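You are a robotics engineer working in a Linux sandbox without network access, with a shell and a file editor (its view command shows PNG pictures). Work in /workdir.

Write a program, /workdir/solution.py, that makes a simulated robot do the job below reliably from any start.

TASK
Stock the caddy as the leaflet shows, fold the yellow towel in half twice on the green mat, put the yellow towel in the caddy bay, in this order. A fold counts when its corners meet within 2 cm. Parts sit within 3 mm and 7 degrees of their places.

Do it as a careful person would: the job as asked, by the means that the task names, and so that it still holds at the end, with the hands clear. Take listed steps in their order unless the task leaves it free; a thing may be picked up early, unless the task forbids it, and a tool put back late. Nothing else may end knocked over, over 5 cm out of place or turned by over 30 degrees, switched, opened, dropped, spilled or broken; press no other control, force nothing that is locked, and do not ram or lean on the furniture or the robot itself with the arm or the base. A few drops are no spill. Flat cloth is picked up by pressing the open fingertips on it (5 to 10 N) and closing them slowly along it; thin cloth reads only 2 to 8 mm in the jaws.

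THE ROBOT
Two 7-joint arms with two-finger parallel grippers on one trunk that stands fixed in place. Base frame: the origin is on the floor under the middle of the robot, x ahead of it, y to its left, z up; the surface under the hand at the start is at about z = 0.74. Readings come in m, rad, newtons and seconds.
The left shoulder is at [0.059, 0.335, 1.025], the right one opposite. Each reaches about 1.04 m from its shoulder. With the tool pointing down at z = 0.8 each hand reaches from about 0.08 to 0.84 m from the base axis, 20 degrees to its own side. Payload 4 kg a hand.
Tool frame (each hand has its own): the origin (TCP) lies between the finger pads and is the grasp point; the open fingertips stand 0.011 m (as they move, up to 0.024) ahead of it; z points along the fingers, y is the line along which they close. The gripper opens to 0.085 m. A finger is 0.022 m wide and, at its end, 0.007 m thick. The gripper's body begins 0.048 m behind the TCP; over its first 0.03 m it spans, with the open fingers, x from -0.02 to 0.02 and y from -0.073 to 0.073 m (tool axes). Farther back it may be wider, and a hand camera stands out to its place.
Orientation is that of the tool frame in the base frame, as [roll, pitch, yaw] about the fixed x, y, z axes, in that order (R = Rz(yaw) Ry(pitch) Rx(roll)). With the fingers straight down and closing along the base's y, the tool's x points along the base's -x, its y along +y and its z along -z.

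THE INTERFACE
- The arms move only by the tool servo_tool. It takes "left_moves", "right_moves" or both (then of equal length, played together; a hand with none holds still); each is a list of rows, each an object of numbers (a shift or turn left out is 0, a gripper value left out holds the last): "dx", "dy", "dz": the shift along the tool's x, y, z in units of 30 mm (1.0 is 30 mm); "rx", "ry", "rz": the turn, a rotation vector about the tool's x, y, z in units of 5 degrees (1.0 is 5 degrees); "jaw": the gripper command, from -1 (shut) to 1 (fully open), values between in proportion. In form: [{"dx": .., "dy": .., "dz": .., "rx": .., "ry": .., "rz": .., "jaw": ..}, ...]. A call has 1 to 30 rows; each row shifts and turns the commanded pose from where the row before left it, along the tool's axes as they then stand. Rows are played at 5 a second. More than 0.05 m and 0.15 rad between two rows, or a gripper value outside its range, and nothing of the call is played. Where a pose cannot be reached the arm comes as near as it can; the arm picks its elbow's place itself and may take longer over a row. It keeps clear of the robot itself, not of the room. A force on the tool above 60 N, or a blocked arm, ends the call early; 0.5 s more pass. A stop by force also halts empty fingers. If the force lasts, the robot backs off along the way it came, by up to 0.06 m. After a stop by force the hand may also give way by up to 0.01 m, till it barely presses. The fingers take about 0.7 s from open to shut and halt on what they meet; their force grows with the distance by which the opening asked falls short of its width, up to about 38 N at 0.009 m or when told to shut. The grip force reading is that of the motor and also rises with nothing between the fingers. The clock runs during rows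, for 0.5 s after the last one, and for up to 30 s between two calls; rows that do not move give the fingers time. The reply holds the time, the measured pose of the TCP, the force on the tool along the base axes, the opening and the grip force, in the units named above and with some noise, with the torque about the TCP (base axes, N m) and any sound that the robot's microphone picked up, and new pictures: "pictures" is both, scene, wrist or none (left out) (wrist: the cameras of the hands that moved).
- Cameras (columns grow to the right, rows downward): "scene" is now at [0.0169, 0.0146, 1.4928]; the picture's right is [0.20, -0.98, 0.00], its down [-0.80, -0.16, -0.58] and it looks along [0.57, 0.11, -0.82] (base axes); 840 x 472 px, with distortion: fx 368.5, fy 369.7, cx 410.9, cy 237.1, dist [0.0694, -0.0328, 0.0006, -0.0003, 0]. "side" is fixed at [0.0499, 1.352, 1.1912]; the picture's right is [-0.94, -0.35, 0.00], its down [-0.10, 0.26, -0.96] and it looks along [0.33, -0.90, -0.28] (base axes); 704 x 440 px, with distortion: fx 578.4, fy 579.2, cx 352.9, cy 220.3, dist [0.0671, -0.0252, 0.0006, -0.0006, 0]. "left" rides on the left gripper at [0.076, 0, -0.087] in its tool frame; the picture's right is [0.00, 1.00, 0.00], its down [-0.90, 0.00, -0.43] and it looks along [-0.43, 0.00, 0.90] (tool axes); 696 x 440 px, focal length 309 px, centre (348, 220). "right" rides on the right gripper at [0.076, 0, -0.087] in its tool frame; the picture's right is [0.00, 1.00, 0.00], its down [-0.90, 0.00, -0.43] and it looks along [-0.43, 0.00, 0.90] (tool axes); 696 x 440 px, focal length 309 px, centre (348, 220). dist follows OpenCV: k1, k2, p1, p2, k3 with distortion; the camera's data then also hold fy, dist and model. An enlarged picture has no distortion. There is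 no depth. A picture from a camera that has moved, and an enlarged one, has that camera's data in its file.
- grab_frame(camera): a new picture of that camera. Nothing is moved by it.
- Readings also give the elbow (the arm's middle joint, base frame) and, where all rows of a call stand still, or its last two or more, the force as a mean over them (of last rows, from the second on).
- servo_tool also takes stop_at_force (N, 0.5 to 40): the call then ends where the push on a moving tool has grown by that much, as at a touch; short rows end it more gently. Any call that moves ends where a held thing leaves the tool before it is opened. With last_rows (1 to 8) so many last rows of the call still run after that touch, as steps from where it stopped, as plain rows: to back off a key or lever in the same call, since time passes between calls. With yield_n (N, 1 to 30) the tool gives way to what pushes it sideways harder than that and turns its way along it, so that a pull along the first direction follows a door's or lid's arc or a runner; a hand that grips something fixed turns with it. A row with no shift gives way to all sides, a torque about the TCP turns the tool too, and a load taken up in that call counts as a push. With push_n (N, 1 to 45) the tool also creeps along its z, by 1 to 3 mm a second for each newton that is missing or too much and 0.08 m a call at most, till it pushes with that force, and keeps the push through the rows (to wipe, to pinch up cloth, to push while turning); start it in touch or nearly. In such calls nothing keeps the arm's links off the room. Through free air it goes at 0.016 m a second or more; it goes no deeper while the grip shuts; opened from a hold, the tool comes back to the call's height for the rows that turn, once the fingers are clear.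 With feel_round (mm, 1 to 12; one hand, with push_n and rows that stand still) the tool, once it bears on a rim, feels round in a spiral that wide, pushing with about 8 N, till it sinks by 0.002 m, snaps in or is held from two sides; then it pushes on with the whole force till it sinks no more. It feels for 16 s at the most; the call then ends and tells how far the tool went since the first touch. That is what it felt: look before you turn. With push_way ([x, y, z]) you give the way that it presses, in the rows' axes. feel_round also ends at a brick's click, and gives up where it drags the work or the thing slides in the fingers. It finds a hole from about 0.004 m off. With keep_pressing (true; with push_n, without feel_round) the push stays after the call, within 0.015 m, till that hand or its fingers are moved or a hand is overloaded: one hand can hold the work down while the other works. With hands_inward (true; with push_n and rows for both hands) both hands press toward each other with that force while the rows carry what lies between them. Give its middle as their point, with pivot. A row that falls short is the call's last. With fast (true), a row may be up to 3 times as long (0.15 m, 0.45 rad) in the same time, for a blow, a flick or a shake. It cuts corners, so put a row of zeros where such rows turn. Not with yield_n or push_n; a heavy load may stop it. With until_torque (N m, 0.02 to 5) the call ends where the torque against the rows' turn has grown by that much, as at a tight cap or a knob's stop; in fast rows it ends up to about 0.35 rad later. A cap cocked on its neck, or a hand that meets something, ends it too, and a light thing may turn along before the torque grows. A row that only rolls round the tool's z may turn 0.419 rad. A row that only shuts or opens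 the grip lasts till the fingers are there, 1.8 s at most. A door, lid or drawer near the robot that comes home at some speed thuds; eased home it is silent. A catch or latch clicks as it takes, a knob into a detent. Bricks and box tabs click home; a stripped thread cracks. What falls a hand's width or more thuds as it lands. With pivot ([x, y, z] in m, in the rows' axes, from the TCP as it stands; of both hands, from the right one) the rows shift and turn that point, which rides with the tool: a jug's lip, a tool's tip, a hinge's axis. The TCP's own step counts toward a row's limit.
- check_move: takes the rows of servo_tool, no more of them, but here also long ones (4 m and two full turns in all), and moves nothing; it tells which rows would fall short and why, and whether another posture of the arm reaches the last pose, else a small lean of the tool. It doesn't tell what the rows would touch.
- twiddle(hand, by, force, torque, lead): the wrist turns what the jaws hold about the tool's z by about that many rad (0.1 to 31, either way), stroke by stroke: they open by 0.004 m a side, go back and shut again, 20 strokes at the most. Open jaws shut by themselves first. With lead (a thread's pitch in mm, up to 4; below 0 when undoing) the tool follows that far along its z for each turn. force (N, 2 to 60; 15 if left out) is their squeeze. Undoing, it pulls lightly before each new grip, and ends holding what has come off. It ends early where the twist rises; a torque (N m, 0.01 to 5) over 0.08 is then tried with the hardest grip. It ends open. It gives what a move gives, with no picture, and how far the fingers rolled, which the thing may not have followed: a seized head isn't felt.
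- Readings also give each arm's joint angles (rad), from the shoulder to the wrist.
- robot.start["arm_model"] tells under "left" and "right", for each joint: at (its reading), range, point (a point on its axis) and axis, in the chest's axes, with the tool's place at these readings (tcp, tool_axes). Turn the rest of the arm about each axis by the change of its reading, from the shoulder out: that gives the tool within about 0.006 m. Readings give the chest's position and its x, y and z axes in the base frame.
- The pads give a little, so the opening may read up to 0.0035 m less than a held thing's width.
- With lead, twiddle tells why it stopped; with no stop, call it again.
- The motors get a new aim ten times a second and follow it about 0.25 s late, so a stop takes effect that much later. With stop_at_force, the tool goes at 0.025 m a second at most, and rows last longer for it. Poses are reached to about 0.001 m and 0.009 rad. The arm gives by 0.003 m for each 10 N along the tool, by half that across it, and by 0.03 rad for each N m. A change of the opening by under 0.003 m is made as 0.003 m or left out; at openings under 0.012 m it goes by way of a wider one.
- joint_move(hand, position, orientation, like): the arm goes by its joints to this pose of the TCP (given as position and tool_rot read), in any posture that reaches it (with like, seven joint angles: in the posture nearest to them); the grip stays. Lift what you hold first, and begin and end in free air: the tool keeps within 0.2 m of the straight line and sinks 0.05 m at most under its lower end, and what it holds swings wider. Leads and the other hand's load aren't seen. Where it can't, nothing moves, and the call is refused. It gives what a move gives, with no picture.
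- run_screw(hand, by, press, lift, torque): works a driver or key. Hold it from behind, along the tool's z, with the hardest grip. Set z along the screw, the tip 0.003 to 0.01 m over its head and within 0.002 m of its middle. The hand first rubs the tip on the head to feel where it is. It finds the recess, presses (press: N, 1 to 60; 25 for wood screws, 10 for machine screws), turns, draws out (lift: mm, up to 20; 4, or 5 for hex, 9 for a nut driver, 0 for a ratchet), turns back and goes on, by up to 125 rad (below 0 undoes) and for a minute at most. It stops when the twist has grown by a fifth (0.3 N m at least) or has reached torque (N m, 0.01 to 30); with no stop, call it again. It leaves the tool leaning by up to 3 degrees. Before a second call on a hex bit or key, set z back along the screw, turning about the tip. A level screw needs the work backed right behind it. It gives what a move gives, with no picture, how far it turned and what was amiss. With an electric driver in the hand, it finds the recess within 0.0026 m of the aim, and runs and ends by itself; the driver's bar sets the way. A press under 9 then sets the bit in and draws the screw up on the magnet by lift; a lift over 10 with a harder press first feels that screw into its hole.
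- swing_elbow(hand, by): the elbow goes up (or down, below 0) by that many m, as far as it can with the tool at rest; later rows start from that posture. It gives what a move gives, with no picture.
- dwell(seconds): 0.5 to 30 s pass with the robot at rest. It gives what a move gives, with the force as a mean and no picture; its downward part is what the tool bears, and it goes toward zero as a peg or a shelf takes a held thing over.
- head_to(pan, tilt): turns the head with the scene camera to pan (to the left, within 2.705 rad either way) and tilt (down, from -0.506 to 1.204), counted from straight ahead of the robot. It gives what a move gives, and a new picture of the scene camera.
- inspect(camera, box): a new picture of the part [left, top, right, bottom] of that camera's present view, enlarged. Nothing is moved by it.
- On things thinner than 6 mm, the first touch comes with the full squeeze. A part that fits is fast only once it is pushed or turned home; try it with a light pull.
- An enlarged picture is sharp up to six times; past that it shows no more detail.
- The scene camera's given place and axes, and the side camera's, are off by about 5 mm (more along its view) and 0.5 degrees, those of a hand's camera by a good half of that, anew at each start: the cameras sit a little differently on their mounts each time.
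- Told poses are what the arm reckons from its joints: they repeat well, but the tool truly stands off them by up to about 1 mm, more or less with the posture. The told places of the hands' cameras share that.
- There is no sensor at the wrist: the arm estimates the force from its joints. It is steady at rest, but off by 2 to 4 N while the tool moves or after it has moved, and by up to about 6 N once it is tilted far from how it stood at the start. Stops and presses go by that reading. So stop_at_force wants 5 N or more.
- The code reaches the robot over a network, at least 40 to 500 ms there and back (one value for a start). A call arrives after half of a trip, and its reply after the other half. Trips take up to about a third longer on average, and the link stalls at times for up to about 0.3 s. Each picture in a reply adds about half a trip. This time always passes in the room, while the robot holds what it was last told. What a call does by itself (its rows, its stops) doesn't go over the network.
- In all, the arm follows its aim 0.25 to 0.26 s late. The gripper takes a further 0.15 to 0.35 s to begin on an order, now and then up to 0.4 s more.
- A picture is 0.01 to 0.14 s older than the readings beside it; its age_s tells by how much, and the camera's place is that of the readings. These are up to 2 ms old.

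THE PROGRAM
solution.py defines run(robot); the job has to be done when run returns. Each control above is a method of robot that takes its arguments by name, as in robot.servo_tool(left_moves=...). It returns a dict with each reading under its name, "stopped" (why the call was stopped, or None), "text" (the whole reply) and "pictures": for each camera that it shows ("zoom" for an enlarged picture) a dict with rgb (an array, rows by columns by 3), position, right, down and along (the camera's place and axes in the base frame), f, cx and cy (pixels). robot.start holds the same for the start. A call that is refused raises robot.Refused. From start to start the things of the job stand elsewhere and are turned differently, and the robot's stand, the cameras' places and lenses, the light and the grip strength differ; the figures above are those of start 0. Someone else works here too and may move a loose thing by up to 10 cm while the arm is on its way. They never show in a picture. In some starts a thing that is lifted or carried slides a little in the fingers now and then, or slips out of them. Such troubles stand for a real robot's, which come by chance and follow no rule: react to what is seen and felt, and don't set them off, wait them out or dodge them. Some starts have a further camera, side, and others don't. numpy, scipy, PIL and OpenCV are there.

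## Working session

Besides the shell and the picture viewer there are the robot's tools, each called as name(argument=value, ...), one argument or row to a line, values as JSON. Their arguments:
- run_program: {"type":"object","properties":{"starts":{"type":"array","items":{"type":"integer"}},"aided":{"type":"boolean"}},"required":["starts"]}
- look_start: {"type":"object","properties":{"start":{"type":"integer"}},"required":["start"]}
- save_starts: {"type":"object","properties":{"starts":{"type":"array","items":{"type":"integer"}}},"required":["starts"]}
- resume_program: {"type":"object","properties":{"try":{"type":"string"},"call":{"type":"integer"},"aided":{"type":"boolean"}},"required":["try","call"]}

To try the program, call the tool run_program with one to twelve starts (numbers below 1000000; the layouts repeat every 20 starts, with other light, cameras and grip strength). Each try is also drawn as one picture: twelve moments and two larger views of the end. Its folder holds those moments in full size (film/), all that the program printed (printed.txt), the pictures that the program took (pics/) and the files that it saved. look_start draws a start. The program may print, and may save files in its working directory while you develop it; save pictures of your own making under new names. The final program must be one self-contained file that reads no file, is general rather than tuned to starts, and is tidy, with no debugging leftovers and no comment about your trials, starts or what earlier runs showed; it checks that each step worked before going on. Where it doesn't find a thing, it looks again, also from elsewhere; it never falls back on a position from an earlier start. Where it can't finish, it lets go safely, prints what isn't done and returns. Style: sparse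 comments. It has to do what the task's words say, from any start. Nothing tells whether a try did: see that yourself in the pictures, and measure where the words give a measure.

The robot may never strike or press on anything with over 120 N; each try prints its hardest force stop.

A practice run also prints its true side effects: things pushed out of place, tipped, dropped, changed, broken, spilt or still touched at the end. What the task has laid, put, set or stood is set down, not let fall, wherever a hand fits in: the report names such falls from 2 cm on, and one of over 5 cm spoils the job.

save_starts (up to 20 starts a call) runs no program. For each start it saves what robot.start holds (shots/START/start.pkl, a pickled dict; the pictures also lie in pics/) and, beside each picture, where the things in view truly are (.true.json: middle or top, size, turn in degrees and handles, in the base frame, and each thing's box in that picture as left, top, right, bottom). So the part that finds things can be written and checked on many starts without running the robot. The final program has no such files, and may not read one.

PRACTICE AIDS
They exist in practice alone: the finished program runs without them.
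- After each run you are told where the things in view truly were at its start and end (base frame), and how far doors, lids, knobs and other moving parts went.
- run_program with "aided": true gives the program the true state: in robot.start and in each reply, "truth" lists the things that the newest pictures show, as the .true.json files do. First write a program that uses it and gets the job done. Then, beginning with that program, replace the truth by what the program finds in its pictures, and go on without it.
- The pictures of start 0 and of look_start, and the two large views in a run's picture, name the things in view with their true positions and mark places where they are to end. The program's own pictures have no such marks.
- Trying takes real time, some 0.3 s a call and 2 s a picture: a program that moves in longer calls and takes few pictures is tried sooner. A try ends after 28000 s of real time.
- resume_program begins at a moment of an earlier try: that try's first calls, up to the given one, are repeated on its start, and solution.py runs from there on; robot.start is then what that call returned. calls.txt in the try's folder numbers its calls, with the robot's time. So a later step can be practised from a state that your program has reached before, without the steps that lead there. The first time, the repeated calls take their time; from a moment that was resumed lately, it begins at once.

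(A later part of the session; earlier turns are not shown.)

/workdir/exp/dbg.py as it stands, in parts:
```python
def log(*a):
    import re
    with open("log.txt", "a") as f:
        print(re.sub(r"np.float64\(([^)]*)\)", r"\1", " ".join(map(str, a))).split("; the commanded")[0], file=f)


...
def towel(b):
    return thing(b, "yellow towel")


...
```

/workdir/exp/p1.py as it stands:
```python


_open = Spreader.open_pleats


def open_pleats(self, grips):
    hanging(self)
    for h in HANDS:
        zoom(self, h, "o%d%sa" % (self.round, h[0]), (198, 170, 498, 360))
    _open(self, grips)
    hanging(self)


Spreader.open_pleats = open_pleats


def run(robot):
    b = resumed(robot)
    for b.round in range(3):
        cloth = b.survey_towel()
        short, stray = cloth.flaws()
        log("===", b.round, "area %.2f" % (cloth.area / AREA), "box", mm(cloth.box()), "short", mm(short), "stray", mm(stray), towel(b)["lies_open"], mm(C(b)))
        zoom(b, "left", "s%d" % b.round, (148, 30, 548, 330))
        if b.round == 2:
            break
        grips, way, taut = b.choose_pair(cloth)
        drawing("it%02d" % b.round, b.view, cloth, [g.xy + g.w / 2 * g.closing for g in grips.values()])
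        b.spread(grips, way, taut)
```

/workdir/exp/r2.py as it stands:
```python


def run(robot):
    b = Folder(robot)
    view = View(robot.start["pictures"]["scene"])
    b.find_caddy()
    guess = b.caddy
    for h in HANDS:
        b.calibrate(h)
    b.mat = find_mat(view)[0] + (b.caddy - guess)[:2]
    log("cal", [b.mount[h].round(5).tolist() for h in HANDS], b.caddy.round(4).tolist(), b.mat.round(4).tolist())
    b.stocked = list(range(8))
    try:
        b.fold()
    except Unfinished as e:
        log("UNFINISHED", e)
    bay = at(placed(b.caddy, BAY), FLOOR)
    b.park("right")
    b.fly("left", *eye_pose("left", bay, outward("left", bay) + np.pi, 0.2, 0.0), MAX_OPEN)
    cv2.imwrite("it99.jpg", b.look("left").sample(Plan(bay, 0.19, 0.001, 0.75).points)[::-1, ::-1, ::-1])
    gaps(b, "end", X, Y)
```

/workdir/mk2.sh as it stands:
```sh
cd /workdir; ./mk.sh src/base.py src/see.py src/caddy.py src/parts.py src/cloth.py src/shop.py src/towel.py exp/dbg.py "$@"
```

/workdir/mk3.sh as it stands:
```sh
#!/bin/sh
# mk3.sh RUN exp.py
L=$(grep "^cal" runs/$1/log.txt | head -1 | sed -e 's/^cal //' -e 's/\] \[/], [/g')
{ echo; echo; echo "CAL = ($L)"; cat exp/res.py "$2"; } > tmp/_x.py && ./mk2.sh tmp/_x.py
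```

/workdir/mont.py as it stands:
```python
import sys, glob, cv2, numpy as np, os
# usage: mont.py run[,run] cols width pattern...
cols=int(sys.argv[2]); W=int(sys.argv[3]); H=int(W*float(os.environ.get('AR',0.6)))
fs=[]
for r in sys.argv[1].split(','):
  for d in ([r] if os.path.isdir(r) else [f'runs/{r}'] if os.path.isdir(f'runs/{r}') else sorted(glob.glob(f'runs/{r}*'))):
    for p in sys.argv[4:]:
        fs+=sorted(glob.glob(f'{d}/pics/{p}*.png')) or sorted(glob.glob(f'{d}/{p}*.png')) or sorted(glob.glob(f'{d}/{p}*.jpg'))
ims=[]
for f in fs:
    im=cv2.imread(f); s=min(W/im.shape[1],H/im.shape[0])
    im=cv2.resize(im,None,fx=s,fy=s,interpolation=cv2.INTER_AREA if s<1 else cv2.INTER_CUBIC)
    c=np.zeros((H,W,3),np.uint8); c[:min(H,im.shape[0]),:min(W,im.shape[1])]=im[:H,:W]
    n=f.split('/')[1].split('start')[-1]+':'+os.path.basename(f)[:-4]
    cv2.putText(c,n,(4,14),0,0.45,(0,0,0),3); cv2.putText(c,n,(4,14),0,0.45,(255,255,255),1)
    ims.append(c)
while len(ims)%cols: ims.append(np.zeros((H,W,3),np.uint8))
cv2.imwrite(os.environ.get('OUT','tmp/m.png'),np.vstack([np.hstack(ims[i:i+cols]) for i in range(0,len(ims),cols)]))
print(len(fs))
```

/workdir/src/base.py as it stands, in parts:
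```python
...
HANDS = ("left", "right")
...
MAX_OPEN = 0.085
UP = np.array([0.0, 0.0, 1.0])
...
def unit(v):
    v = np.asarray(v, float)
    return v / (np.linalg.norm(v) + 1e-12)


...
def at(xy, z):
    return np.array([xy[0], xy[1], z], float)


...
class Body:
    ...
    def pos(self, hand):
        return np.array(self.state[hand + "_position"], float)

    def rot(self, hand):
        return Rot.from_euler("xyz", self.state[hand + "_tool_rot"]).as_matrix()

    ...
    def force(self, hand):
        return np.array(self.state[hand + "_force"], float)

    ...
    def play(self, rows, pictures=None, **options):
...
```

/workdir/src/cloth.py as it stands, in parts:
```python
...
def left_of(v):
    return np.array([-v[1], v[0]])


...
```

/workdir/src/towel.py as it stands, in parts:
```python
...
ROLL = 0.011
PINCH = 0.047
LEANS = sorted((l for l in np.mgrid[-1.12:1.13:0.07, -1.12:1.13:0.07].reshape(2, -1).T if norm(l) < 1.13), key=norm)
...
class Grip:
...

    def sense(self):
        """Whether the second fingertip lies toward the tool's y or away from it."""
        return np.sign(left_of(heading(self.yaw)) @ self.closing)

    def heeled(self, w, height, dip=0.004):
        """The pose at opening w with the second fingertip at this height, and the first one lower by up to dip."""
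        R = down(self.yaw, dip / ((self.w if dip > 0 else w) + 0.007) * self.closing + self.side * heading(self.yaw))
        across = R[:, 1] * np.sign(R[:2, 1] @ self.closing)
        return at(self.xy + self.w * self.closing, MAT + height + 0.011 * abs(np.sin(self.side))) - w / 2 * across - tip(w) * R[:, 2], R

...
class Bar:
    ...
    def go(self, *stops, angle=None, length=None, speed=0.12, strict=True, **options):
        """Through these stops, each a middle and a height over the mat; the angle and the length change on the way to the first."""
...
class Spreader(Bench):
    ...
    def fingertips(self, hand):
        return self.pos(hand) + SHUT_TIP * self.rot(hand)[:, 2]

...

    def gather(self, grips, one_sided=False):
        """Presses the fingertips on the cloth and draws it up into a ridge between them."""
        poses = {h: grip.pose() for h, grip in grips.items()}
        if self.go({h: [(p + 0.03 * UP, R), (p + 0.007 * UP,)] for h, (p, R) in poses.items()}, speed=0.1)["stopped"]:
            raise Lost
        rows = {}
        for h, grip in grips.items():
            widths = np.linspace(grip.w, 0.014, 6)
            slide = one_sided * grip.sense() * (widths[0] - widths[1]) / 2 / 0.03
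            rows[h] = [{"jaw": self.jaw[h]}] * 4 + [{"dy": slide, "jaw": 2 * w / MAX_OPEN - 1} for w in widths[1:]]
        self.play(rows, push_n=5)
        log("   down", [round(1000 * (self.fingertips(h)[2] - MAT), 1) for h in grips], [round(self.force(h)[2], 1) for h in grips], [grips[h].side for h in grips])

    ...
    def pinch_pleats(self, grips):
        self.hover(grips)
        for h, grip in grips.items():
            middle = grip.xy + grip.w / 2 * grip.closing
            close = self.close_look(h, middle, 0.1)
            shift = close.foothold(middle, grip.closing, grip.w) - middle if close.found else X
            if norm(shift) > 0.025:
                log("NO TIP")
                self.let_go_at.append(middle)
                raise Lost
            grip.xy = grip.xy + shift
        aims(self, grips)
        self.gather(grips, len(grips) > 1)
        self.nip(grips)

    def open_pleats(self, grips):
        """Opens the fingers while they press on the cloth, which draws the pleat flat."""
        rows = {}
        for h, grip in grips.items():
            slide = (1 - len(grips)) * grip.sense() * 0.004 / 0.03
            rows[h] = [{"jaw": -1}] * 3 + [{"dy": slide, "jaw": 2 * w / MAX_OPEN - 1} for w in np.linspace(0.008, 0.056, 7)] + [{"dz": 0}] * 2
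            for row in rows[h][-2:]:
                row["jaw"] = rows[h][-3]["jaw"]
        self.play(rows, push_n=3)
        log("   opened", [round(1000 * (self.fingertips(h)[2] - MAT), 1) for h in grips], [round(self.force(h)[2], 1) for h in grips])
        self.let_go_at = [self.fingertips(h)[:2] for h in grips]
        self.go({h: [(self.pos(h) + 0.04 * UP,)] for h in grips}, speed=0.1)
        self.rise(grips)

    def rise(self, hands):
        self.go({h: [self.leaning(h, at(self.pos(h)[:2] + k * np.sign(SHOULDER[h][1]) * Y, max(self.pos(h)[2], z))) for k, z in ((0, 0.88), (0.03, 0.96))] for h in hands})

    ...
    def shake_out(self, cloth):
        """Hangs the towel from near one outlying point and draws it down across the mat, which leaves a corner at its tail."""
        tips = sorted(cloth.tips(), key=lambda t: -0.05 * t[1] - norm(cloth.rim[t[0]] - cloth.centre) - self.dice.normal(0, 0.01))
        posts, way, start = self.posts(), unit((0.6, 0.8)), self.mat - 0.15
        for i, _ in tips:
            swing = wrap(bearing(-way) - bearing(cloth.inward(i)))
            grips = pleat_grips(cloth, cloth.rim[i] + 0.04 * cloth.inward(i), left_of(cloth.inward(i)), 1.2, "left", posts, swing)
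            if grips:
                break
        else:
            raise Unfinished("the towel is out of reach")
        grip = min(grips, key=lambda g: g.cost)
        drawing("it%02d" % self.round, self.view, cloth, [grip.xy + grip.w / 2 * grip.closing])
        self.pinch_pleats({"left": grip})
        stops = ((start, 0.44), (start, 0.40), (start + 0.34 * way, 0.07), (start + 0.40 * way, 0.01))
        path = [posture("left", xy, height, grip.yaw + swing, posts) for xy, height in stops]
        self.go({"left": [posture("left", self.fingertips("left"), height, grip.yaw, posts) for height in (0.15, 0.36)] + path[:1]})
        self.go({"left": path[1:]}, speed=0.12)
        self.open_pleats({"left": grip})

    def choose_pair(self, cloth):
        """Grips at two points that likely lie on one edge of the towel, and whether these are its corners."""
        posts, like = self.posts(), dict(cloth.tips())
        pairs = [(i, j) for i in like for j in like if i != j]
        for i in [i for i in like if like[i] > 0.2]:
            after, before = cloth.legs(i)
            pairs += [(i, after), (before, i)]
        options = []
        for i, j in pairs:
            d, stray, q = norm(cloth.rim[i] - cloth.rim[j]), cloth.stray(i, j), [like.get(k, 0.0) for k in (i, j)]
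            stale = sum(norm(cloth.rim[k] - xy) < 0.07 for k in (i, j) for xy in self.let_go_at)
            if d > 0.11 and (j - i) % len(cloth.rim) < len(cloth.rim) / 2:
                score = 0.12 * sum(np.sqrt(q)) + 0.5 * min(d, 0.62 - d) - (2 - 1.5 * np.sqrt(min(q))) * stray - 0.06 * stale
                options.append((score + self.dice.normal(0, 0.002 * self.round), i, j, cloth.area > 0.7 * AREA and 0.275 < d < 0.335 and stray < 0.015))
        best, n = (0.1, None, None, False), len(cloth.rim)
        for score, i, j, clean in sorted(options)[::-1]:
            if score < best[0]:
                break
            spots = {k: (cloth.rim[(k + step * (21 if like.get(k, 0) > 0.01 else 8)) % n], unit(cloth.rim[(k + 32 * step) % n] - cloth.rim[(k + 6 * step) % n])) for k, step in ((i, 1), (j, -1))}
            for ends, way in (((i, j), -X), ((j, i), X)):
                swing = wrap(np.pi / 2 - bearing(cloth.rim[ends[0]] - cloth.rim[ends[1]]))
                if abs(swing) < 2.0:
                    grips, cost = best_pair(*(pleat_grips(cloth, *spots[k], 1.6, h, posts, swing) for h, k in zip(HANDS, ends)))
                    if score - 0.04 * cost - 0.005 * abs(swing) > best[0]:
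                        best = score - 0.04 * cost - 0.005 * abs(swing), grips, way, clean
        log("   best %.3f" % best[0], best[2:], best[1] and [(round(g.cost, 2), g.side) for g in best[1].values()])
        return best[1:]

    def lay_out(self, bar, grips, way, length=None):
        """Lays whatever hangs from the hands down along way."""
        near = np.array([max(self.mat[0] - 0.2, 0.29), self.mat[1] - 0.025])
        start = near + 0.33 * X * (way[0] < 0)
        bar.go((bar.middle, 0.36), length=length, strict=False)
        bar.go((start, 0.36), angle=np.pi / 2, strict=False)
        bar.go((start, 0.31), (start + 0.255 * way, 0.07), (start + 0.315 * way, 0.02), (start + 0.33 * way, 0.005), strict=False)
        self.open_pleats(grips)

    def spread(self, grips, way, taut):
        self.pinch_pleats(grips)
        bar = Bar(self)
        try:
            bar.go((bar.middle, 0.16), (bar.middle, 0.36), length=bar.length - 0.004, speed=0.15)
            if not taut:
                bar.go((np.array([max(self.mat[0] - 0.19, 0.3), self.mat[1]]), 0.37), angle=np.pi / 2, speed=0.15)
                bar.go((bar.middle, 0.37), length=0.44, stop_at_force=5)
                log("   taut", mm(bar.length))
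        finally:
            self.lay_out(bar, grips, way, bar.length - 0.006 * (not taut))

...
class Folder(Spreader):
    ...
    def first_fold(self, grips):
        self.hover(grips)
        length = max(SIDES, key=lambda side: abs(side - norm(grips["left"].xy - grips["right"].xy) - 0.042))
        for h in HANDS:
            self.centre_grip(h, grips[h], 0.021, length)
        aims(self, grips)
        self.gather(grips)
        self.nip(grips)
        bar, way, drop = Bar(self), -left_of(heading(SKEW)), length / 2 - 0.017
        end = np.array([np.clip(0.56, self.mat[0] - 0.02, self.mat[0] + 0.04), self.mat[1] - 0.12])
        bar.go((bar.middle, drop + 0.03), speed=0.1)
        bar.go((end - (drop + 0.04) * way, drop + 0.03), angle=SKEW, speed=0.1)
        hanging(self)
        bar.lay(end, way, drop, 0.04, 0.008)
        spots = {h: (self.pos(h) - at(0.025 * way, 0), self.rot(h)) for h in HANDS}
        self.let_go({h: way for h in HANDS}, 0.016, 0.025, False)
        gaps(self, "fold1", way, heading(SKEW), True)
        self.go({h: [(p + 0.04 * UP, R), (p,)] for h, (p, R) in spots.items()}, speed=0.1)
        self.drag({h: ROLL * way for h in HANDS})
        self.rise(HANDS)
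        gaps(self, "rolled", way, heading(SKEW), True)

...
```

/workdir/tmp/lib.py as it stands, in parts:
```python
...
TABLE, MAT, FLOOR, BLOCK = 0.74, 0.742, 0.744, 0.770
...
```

View /workdir/tmp/m.png

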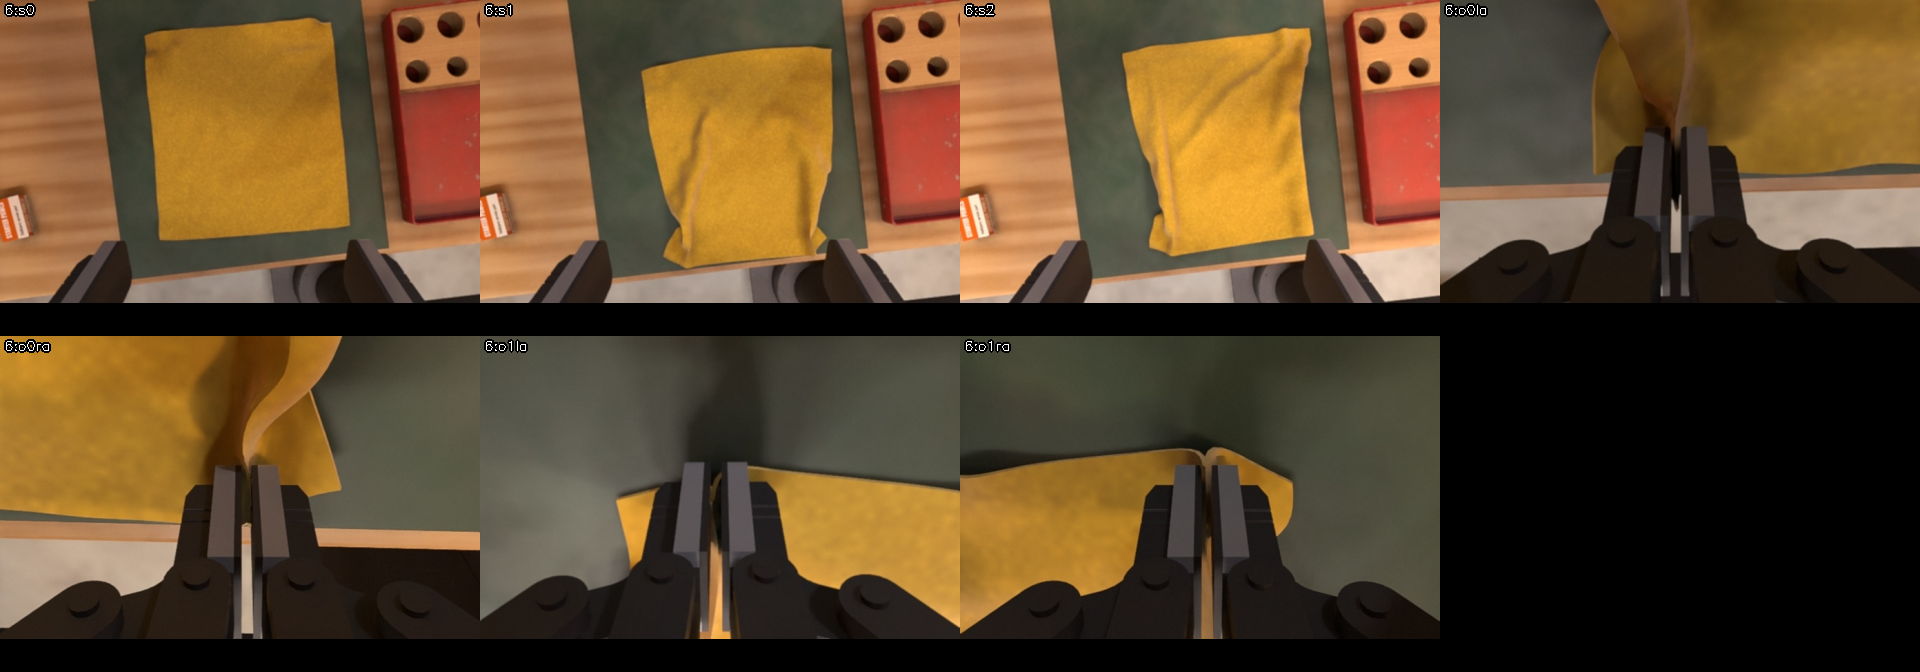

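```bash
cd /workdir && cp src/towel.py src/towel_v058.py.bak && python3 - <<'E'
s=open('src/towel.py').read()
def between(a,b): return s[s.index(a):s.index(b)]
s=s.replace("PINCH = 0.047","PINCH = 0.045")
s=s.replace(between("    def open_pleats","    def rise("),'''    def open_pleats(self, hands, way, pull):
        """Opens the fingers while they press on the cloth, which draws the ridge flat, and pulls the cloth on along way."""
        self.go({h: [(None, None, 0.01)] for h in hands})
        rows = {}
        for h in hands:
            slide = lambda d: dict(zip(("dx", "dy", "dz"), self.rot(h).T @ at(d * way, 0) / 0.03))
            jaws = 2 * np.linspace(0.01, PINCH + 0.004, 6) / MAX_OPEN - 1
            rows[h] = [{"jaw": jaws[0]}] * 4 + [dict(slide(0.004), jaw=jaw) for jaw in jaws[1:]] + [dict(slide(pull / 5), jaw=jaws[-1])] * 5
        self.play(rows, push_n=4)
        log("   opened", [round(1000 * (self.fingertips(h)[2] - MAT), 1) for h in hands], [round(self.force(h)[2], 1) for h in hands])
        self.let_go_at = [self.fingertips(h)[:2] for h in hands]
        self.go({h: [(self.pos(h) + 0.04 * UP,)] for h in hands}, speed=0.1)
        self.rise(hands)

''')
s=s.replace("self.gather(grips, len(grips) > 1)","self.gather(grips)")
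s=s.replace('''self.open_pleats({"left": grip})''','''self.open_pleats(["left"], way, 0.02)''')
s=s.replace(between("            spots = {k:","            for ends, way"),'''            spots = {}
            for k, step in ((i, 1), (j, -1)):
                along = unit(cloth.rim[(k + 32 * step) % n] - cloth.rim[(k + 6 * step) % n])
                spots[k] = cloth.rim[(k + 10 * step) % n] + 0.037 * step * left_of(along), step * left_of(along)
''')
s=s.replace(between("    def lay_out","    def spread("),'''    def lay_out(self, bar, way, length=None):
        """Lays whatever hangs from the hands down along way; a short step back at the end keeps the gripped edge from tucking under."""
        start = np.array([max(self.mat[0] - 0.19, 0.3) + 0.305 * (way[0] < 0), self.mat[1] - 0.025])
        bar.go((bar.middle, 0.35), length=length, strict=False)
        bar.go((start, 0.35), angle=np.pi / 2, strict=False)
        bar.go((start, 0.29), (start + 0.225 * way, 0.08), (start + 0.275 * way, 0.035), strict=False)
        bar.go((start + 0.275 * way, 0.024), (start + 0.255 * way, 0.004), speed=0.05, strict=False)
        self.open_pleats(HANDS, way, 0.025)

''')
s=s.replace("self.lay_out(bar, grips, way, bar.length","self.lay_out(bar, way, bar.length")
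s=s.replace(between("    def sense(self)","    def heeled("),"")
s=s.replace("def gather(self, grips, one_sided=False):","def gather(self, grips):")
s=s.replace(between("            slide = one_sided","        self.play(rows, push_n=5)"),'''            rows[h] = [{"jaw": self.jaw[h]}] * 4 + [{"jaw": 2 * w / MAX_OPEN - 1} for w in widths[1:]]
''')
open('src/towel.py','w').write(s)
p=open('exp/p1.py').read()
p=p.replace("def open_pleats(self, grips):","def open_pleats(self, *a):").replace("_open(self, grips)","_open(self, *a)")
open('exp/p1.py','w').write(p)
E
./mk3.sh 055_start6 exp/p1.py
```

```text
(no output)
```

resume_program(
  try="055_start6",
  call=46,
  aided=true,
)

```text
start 6: the program ran to its end; ended at 182 s after 47 calls; force stops 0; side effects: none; picture: runs/059_start6/film.png
truly, at the start (base frame, m): mix oil bottle middle [0.484, -0.225, 0.789], turned 4.0 degrees; mix oil bottle middle [0.43, -0.312, 0.789], turned -73.0 degrees; fuel stabilizer bottle middle [0.51, -0.312, 0.796], turned -76.0 degrees; grease jar middle [0.656, -0.226, 0.769], turned 61.0 degrees; plug socket middle [0.626, -0.304, 0.771], turned 137.0 degrees; long spark plug middle [0.36, -0.232, 0.787], turned 0.0 degrees; long spark plug middle [0.36, -0.28, 0.787], turned 0.0 degrees; tire gauge middle [0.36, -0.328, 0.808], turned 0.0 degrees; yellow towel middle [0.538, 0.258, 0.764], its own corners [[0.508, 0.277, 0.743], [0.517, 0.155, 0.777], [0.472, 0.218, 0.779], [0.624, 0.315, 0.743]], 24% lying open; green mat top [0.5, 0.285, 0.742], turned -90.0 degrees; caddy bay top [0.419, -0.06, 0.744], turned -90.0 degrees; tractor caddy middle [0.475, -0.06, 0.757], turned -90.0 degrees
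truly, at the end (base frame, m): mix oil bottle middle [0.484, -0.225, 0.789], turned 4.0 degrees; mix oil bottle middle [0.43, -0.312, 0.789], turned -73.0 degrees; fuel stabilizer bottle middle [0.51, -0.312, 0.796], turned -76.0 degrees; grease jar middle [0.656, -0.226, 0.769], turned 61.0 degrees; plug socket middle [0.626, -0.304, 0.771], turned 137.0 degrees; long spark plug middle [0.36, -0.232, 0.787], turned 0.0 degrees; long spark plug middle [0.36, -0.28, 0.787], turned 0.0 degrees; tire gauge middle [0.36, -0.328, 0.808], turned 0.0 degrees; yellow towel middle [0.482, 0.262, 0.746], its own corners [[0.619, 0.124, 0.753], [0.608, 0.403, 0.743], [0.333, 0.416, 0.743], [0.325, 0.118, 0.745]], 84% lying open; green mat top [0.5, 0.285, 0.742], turned -90.0 degrees; caddy bay top [0.419, -0.06, 0.744], turned -90.0 degrees; tractor caddy middle [0.475, -0.06, 0.757], turned -90.0 degrees; leaflet middle [0.829, -0.175, 0.873], turned -82.0 degrees
```

```bash
cd /workdir; cat runs/059*/log.txt | cut -c1-220; tail -5 runs/059*/printed.txt; AR=0.7 python3 mont.py 059 4 480 s o
```

```text
=== 0 area 1.04 box [303, 329] short [4, 7, 11, 8] stray 8 0.98 [[632, 130, 754], [655, 414, 743], [338, 432, 743], [325, 135, 747]]
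   best 0.318 (array([-1., -0.]), True) [(0.02, 0.0), (0.01, 0.0)]
   aims {'left': [(280, -262), (285, 23), (-33, 21), (-27, -277)], 'right': [(272, -23), (294, 261), (-23, 277), (-35, -20)]} [(-1.63, 0.0), (-1.57, 0.0)]
   down [2.1, 2.0] [3.9, 5.0] [0.0, 0.0]
   pinched [0.0024, 0.0028]
   hanging [[591, 99, 13], [615, 389, 1], [342, 406, 2], [327, 115, 4]]
   opened [-1.3, -1.6] [4.4, 3.8]
   hanging [[586, 106, 13], [597, 397, 1], [285, 404, 2], [276, 118, 1]]
=== 1 area 0.99 box [303, 321] short [1, 12, 9, 7] stray 11 0.94 [[586, 106, 755], [597, 397, 743], [285, 404, 744], [276, 118, 743]]
   best 0.295 (array([1., 0.]), True) [(0.03, 0.0), (0.01, 0.0)]
   aims {'left': [(-16, 272), (-34, -18), (278, -33), (294, 252)], 'right': [(-27, 17), (-5, -273), (306, -245), (282, 41)]} [(-1.55, 0.0), (4.6, 0.0)]
   down [2.4, 1.8] [4.7, 5.7] [0.0, 0.0]
   pinched [0.0028, 0.002]
   hanging [[577, 116, 15], [574, 402, 1], [313, 412, 1], [307, 115, 3]]
   opened [-1.6, -0.9] [5.2, 4.8]
   hanging [[619, 124, 11], [608, 403, 1], [333, 416, 1], [325, 118, 3]]
=== 2 area 0.89 box [299, 303] short [5, 4, 4, 2] stray 24 0.84 [[619, 124, 753], [608, 403, 743], [333, 416, 743], [325, 118, 745]]
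7
```

View /workdir/tmp/m.png

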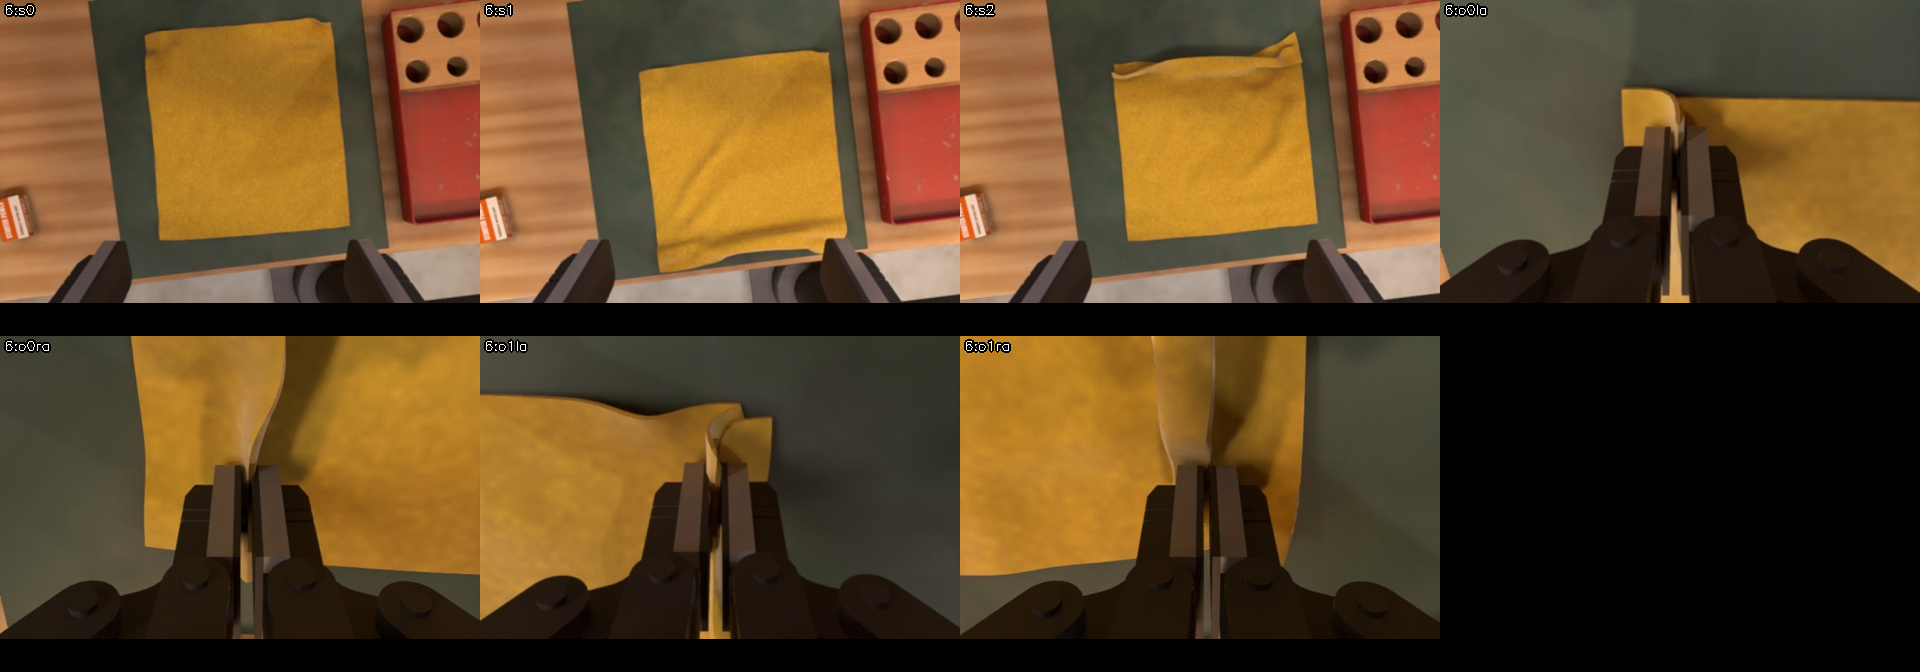

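```bash
cd /workdir && sed -i 's/self.play(rows, push_n=4)\n        log("   opened"/X/; s/+ 0.037 \* step/+ 0.041 * step/; s/+ 0.305 \* (way\[0\] < 0)/+ 0.325 * (way[0] < 0)/' src/towel.py && python3 - <<'E'
s=open('/workdir/src/towel.py').read()
s=s.replace('''        self.play(rows, push_n=4)
        log("   opened"''','''        self.play(rows, push_n=8)
        log("   opened"''')
open('/workdir/src/towel.py','w').write(s)
E
./mk2.sh exp/r2.py
```

```text
(no output)
```

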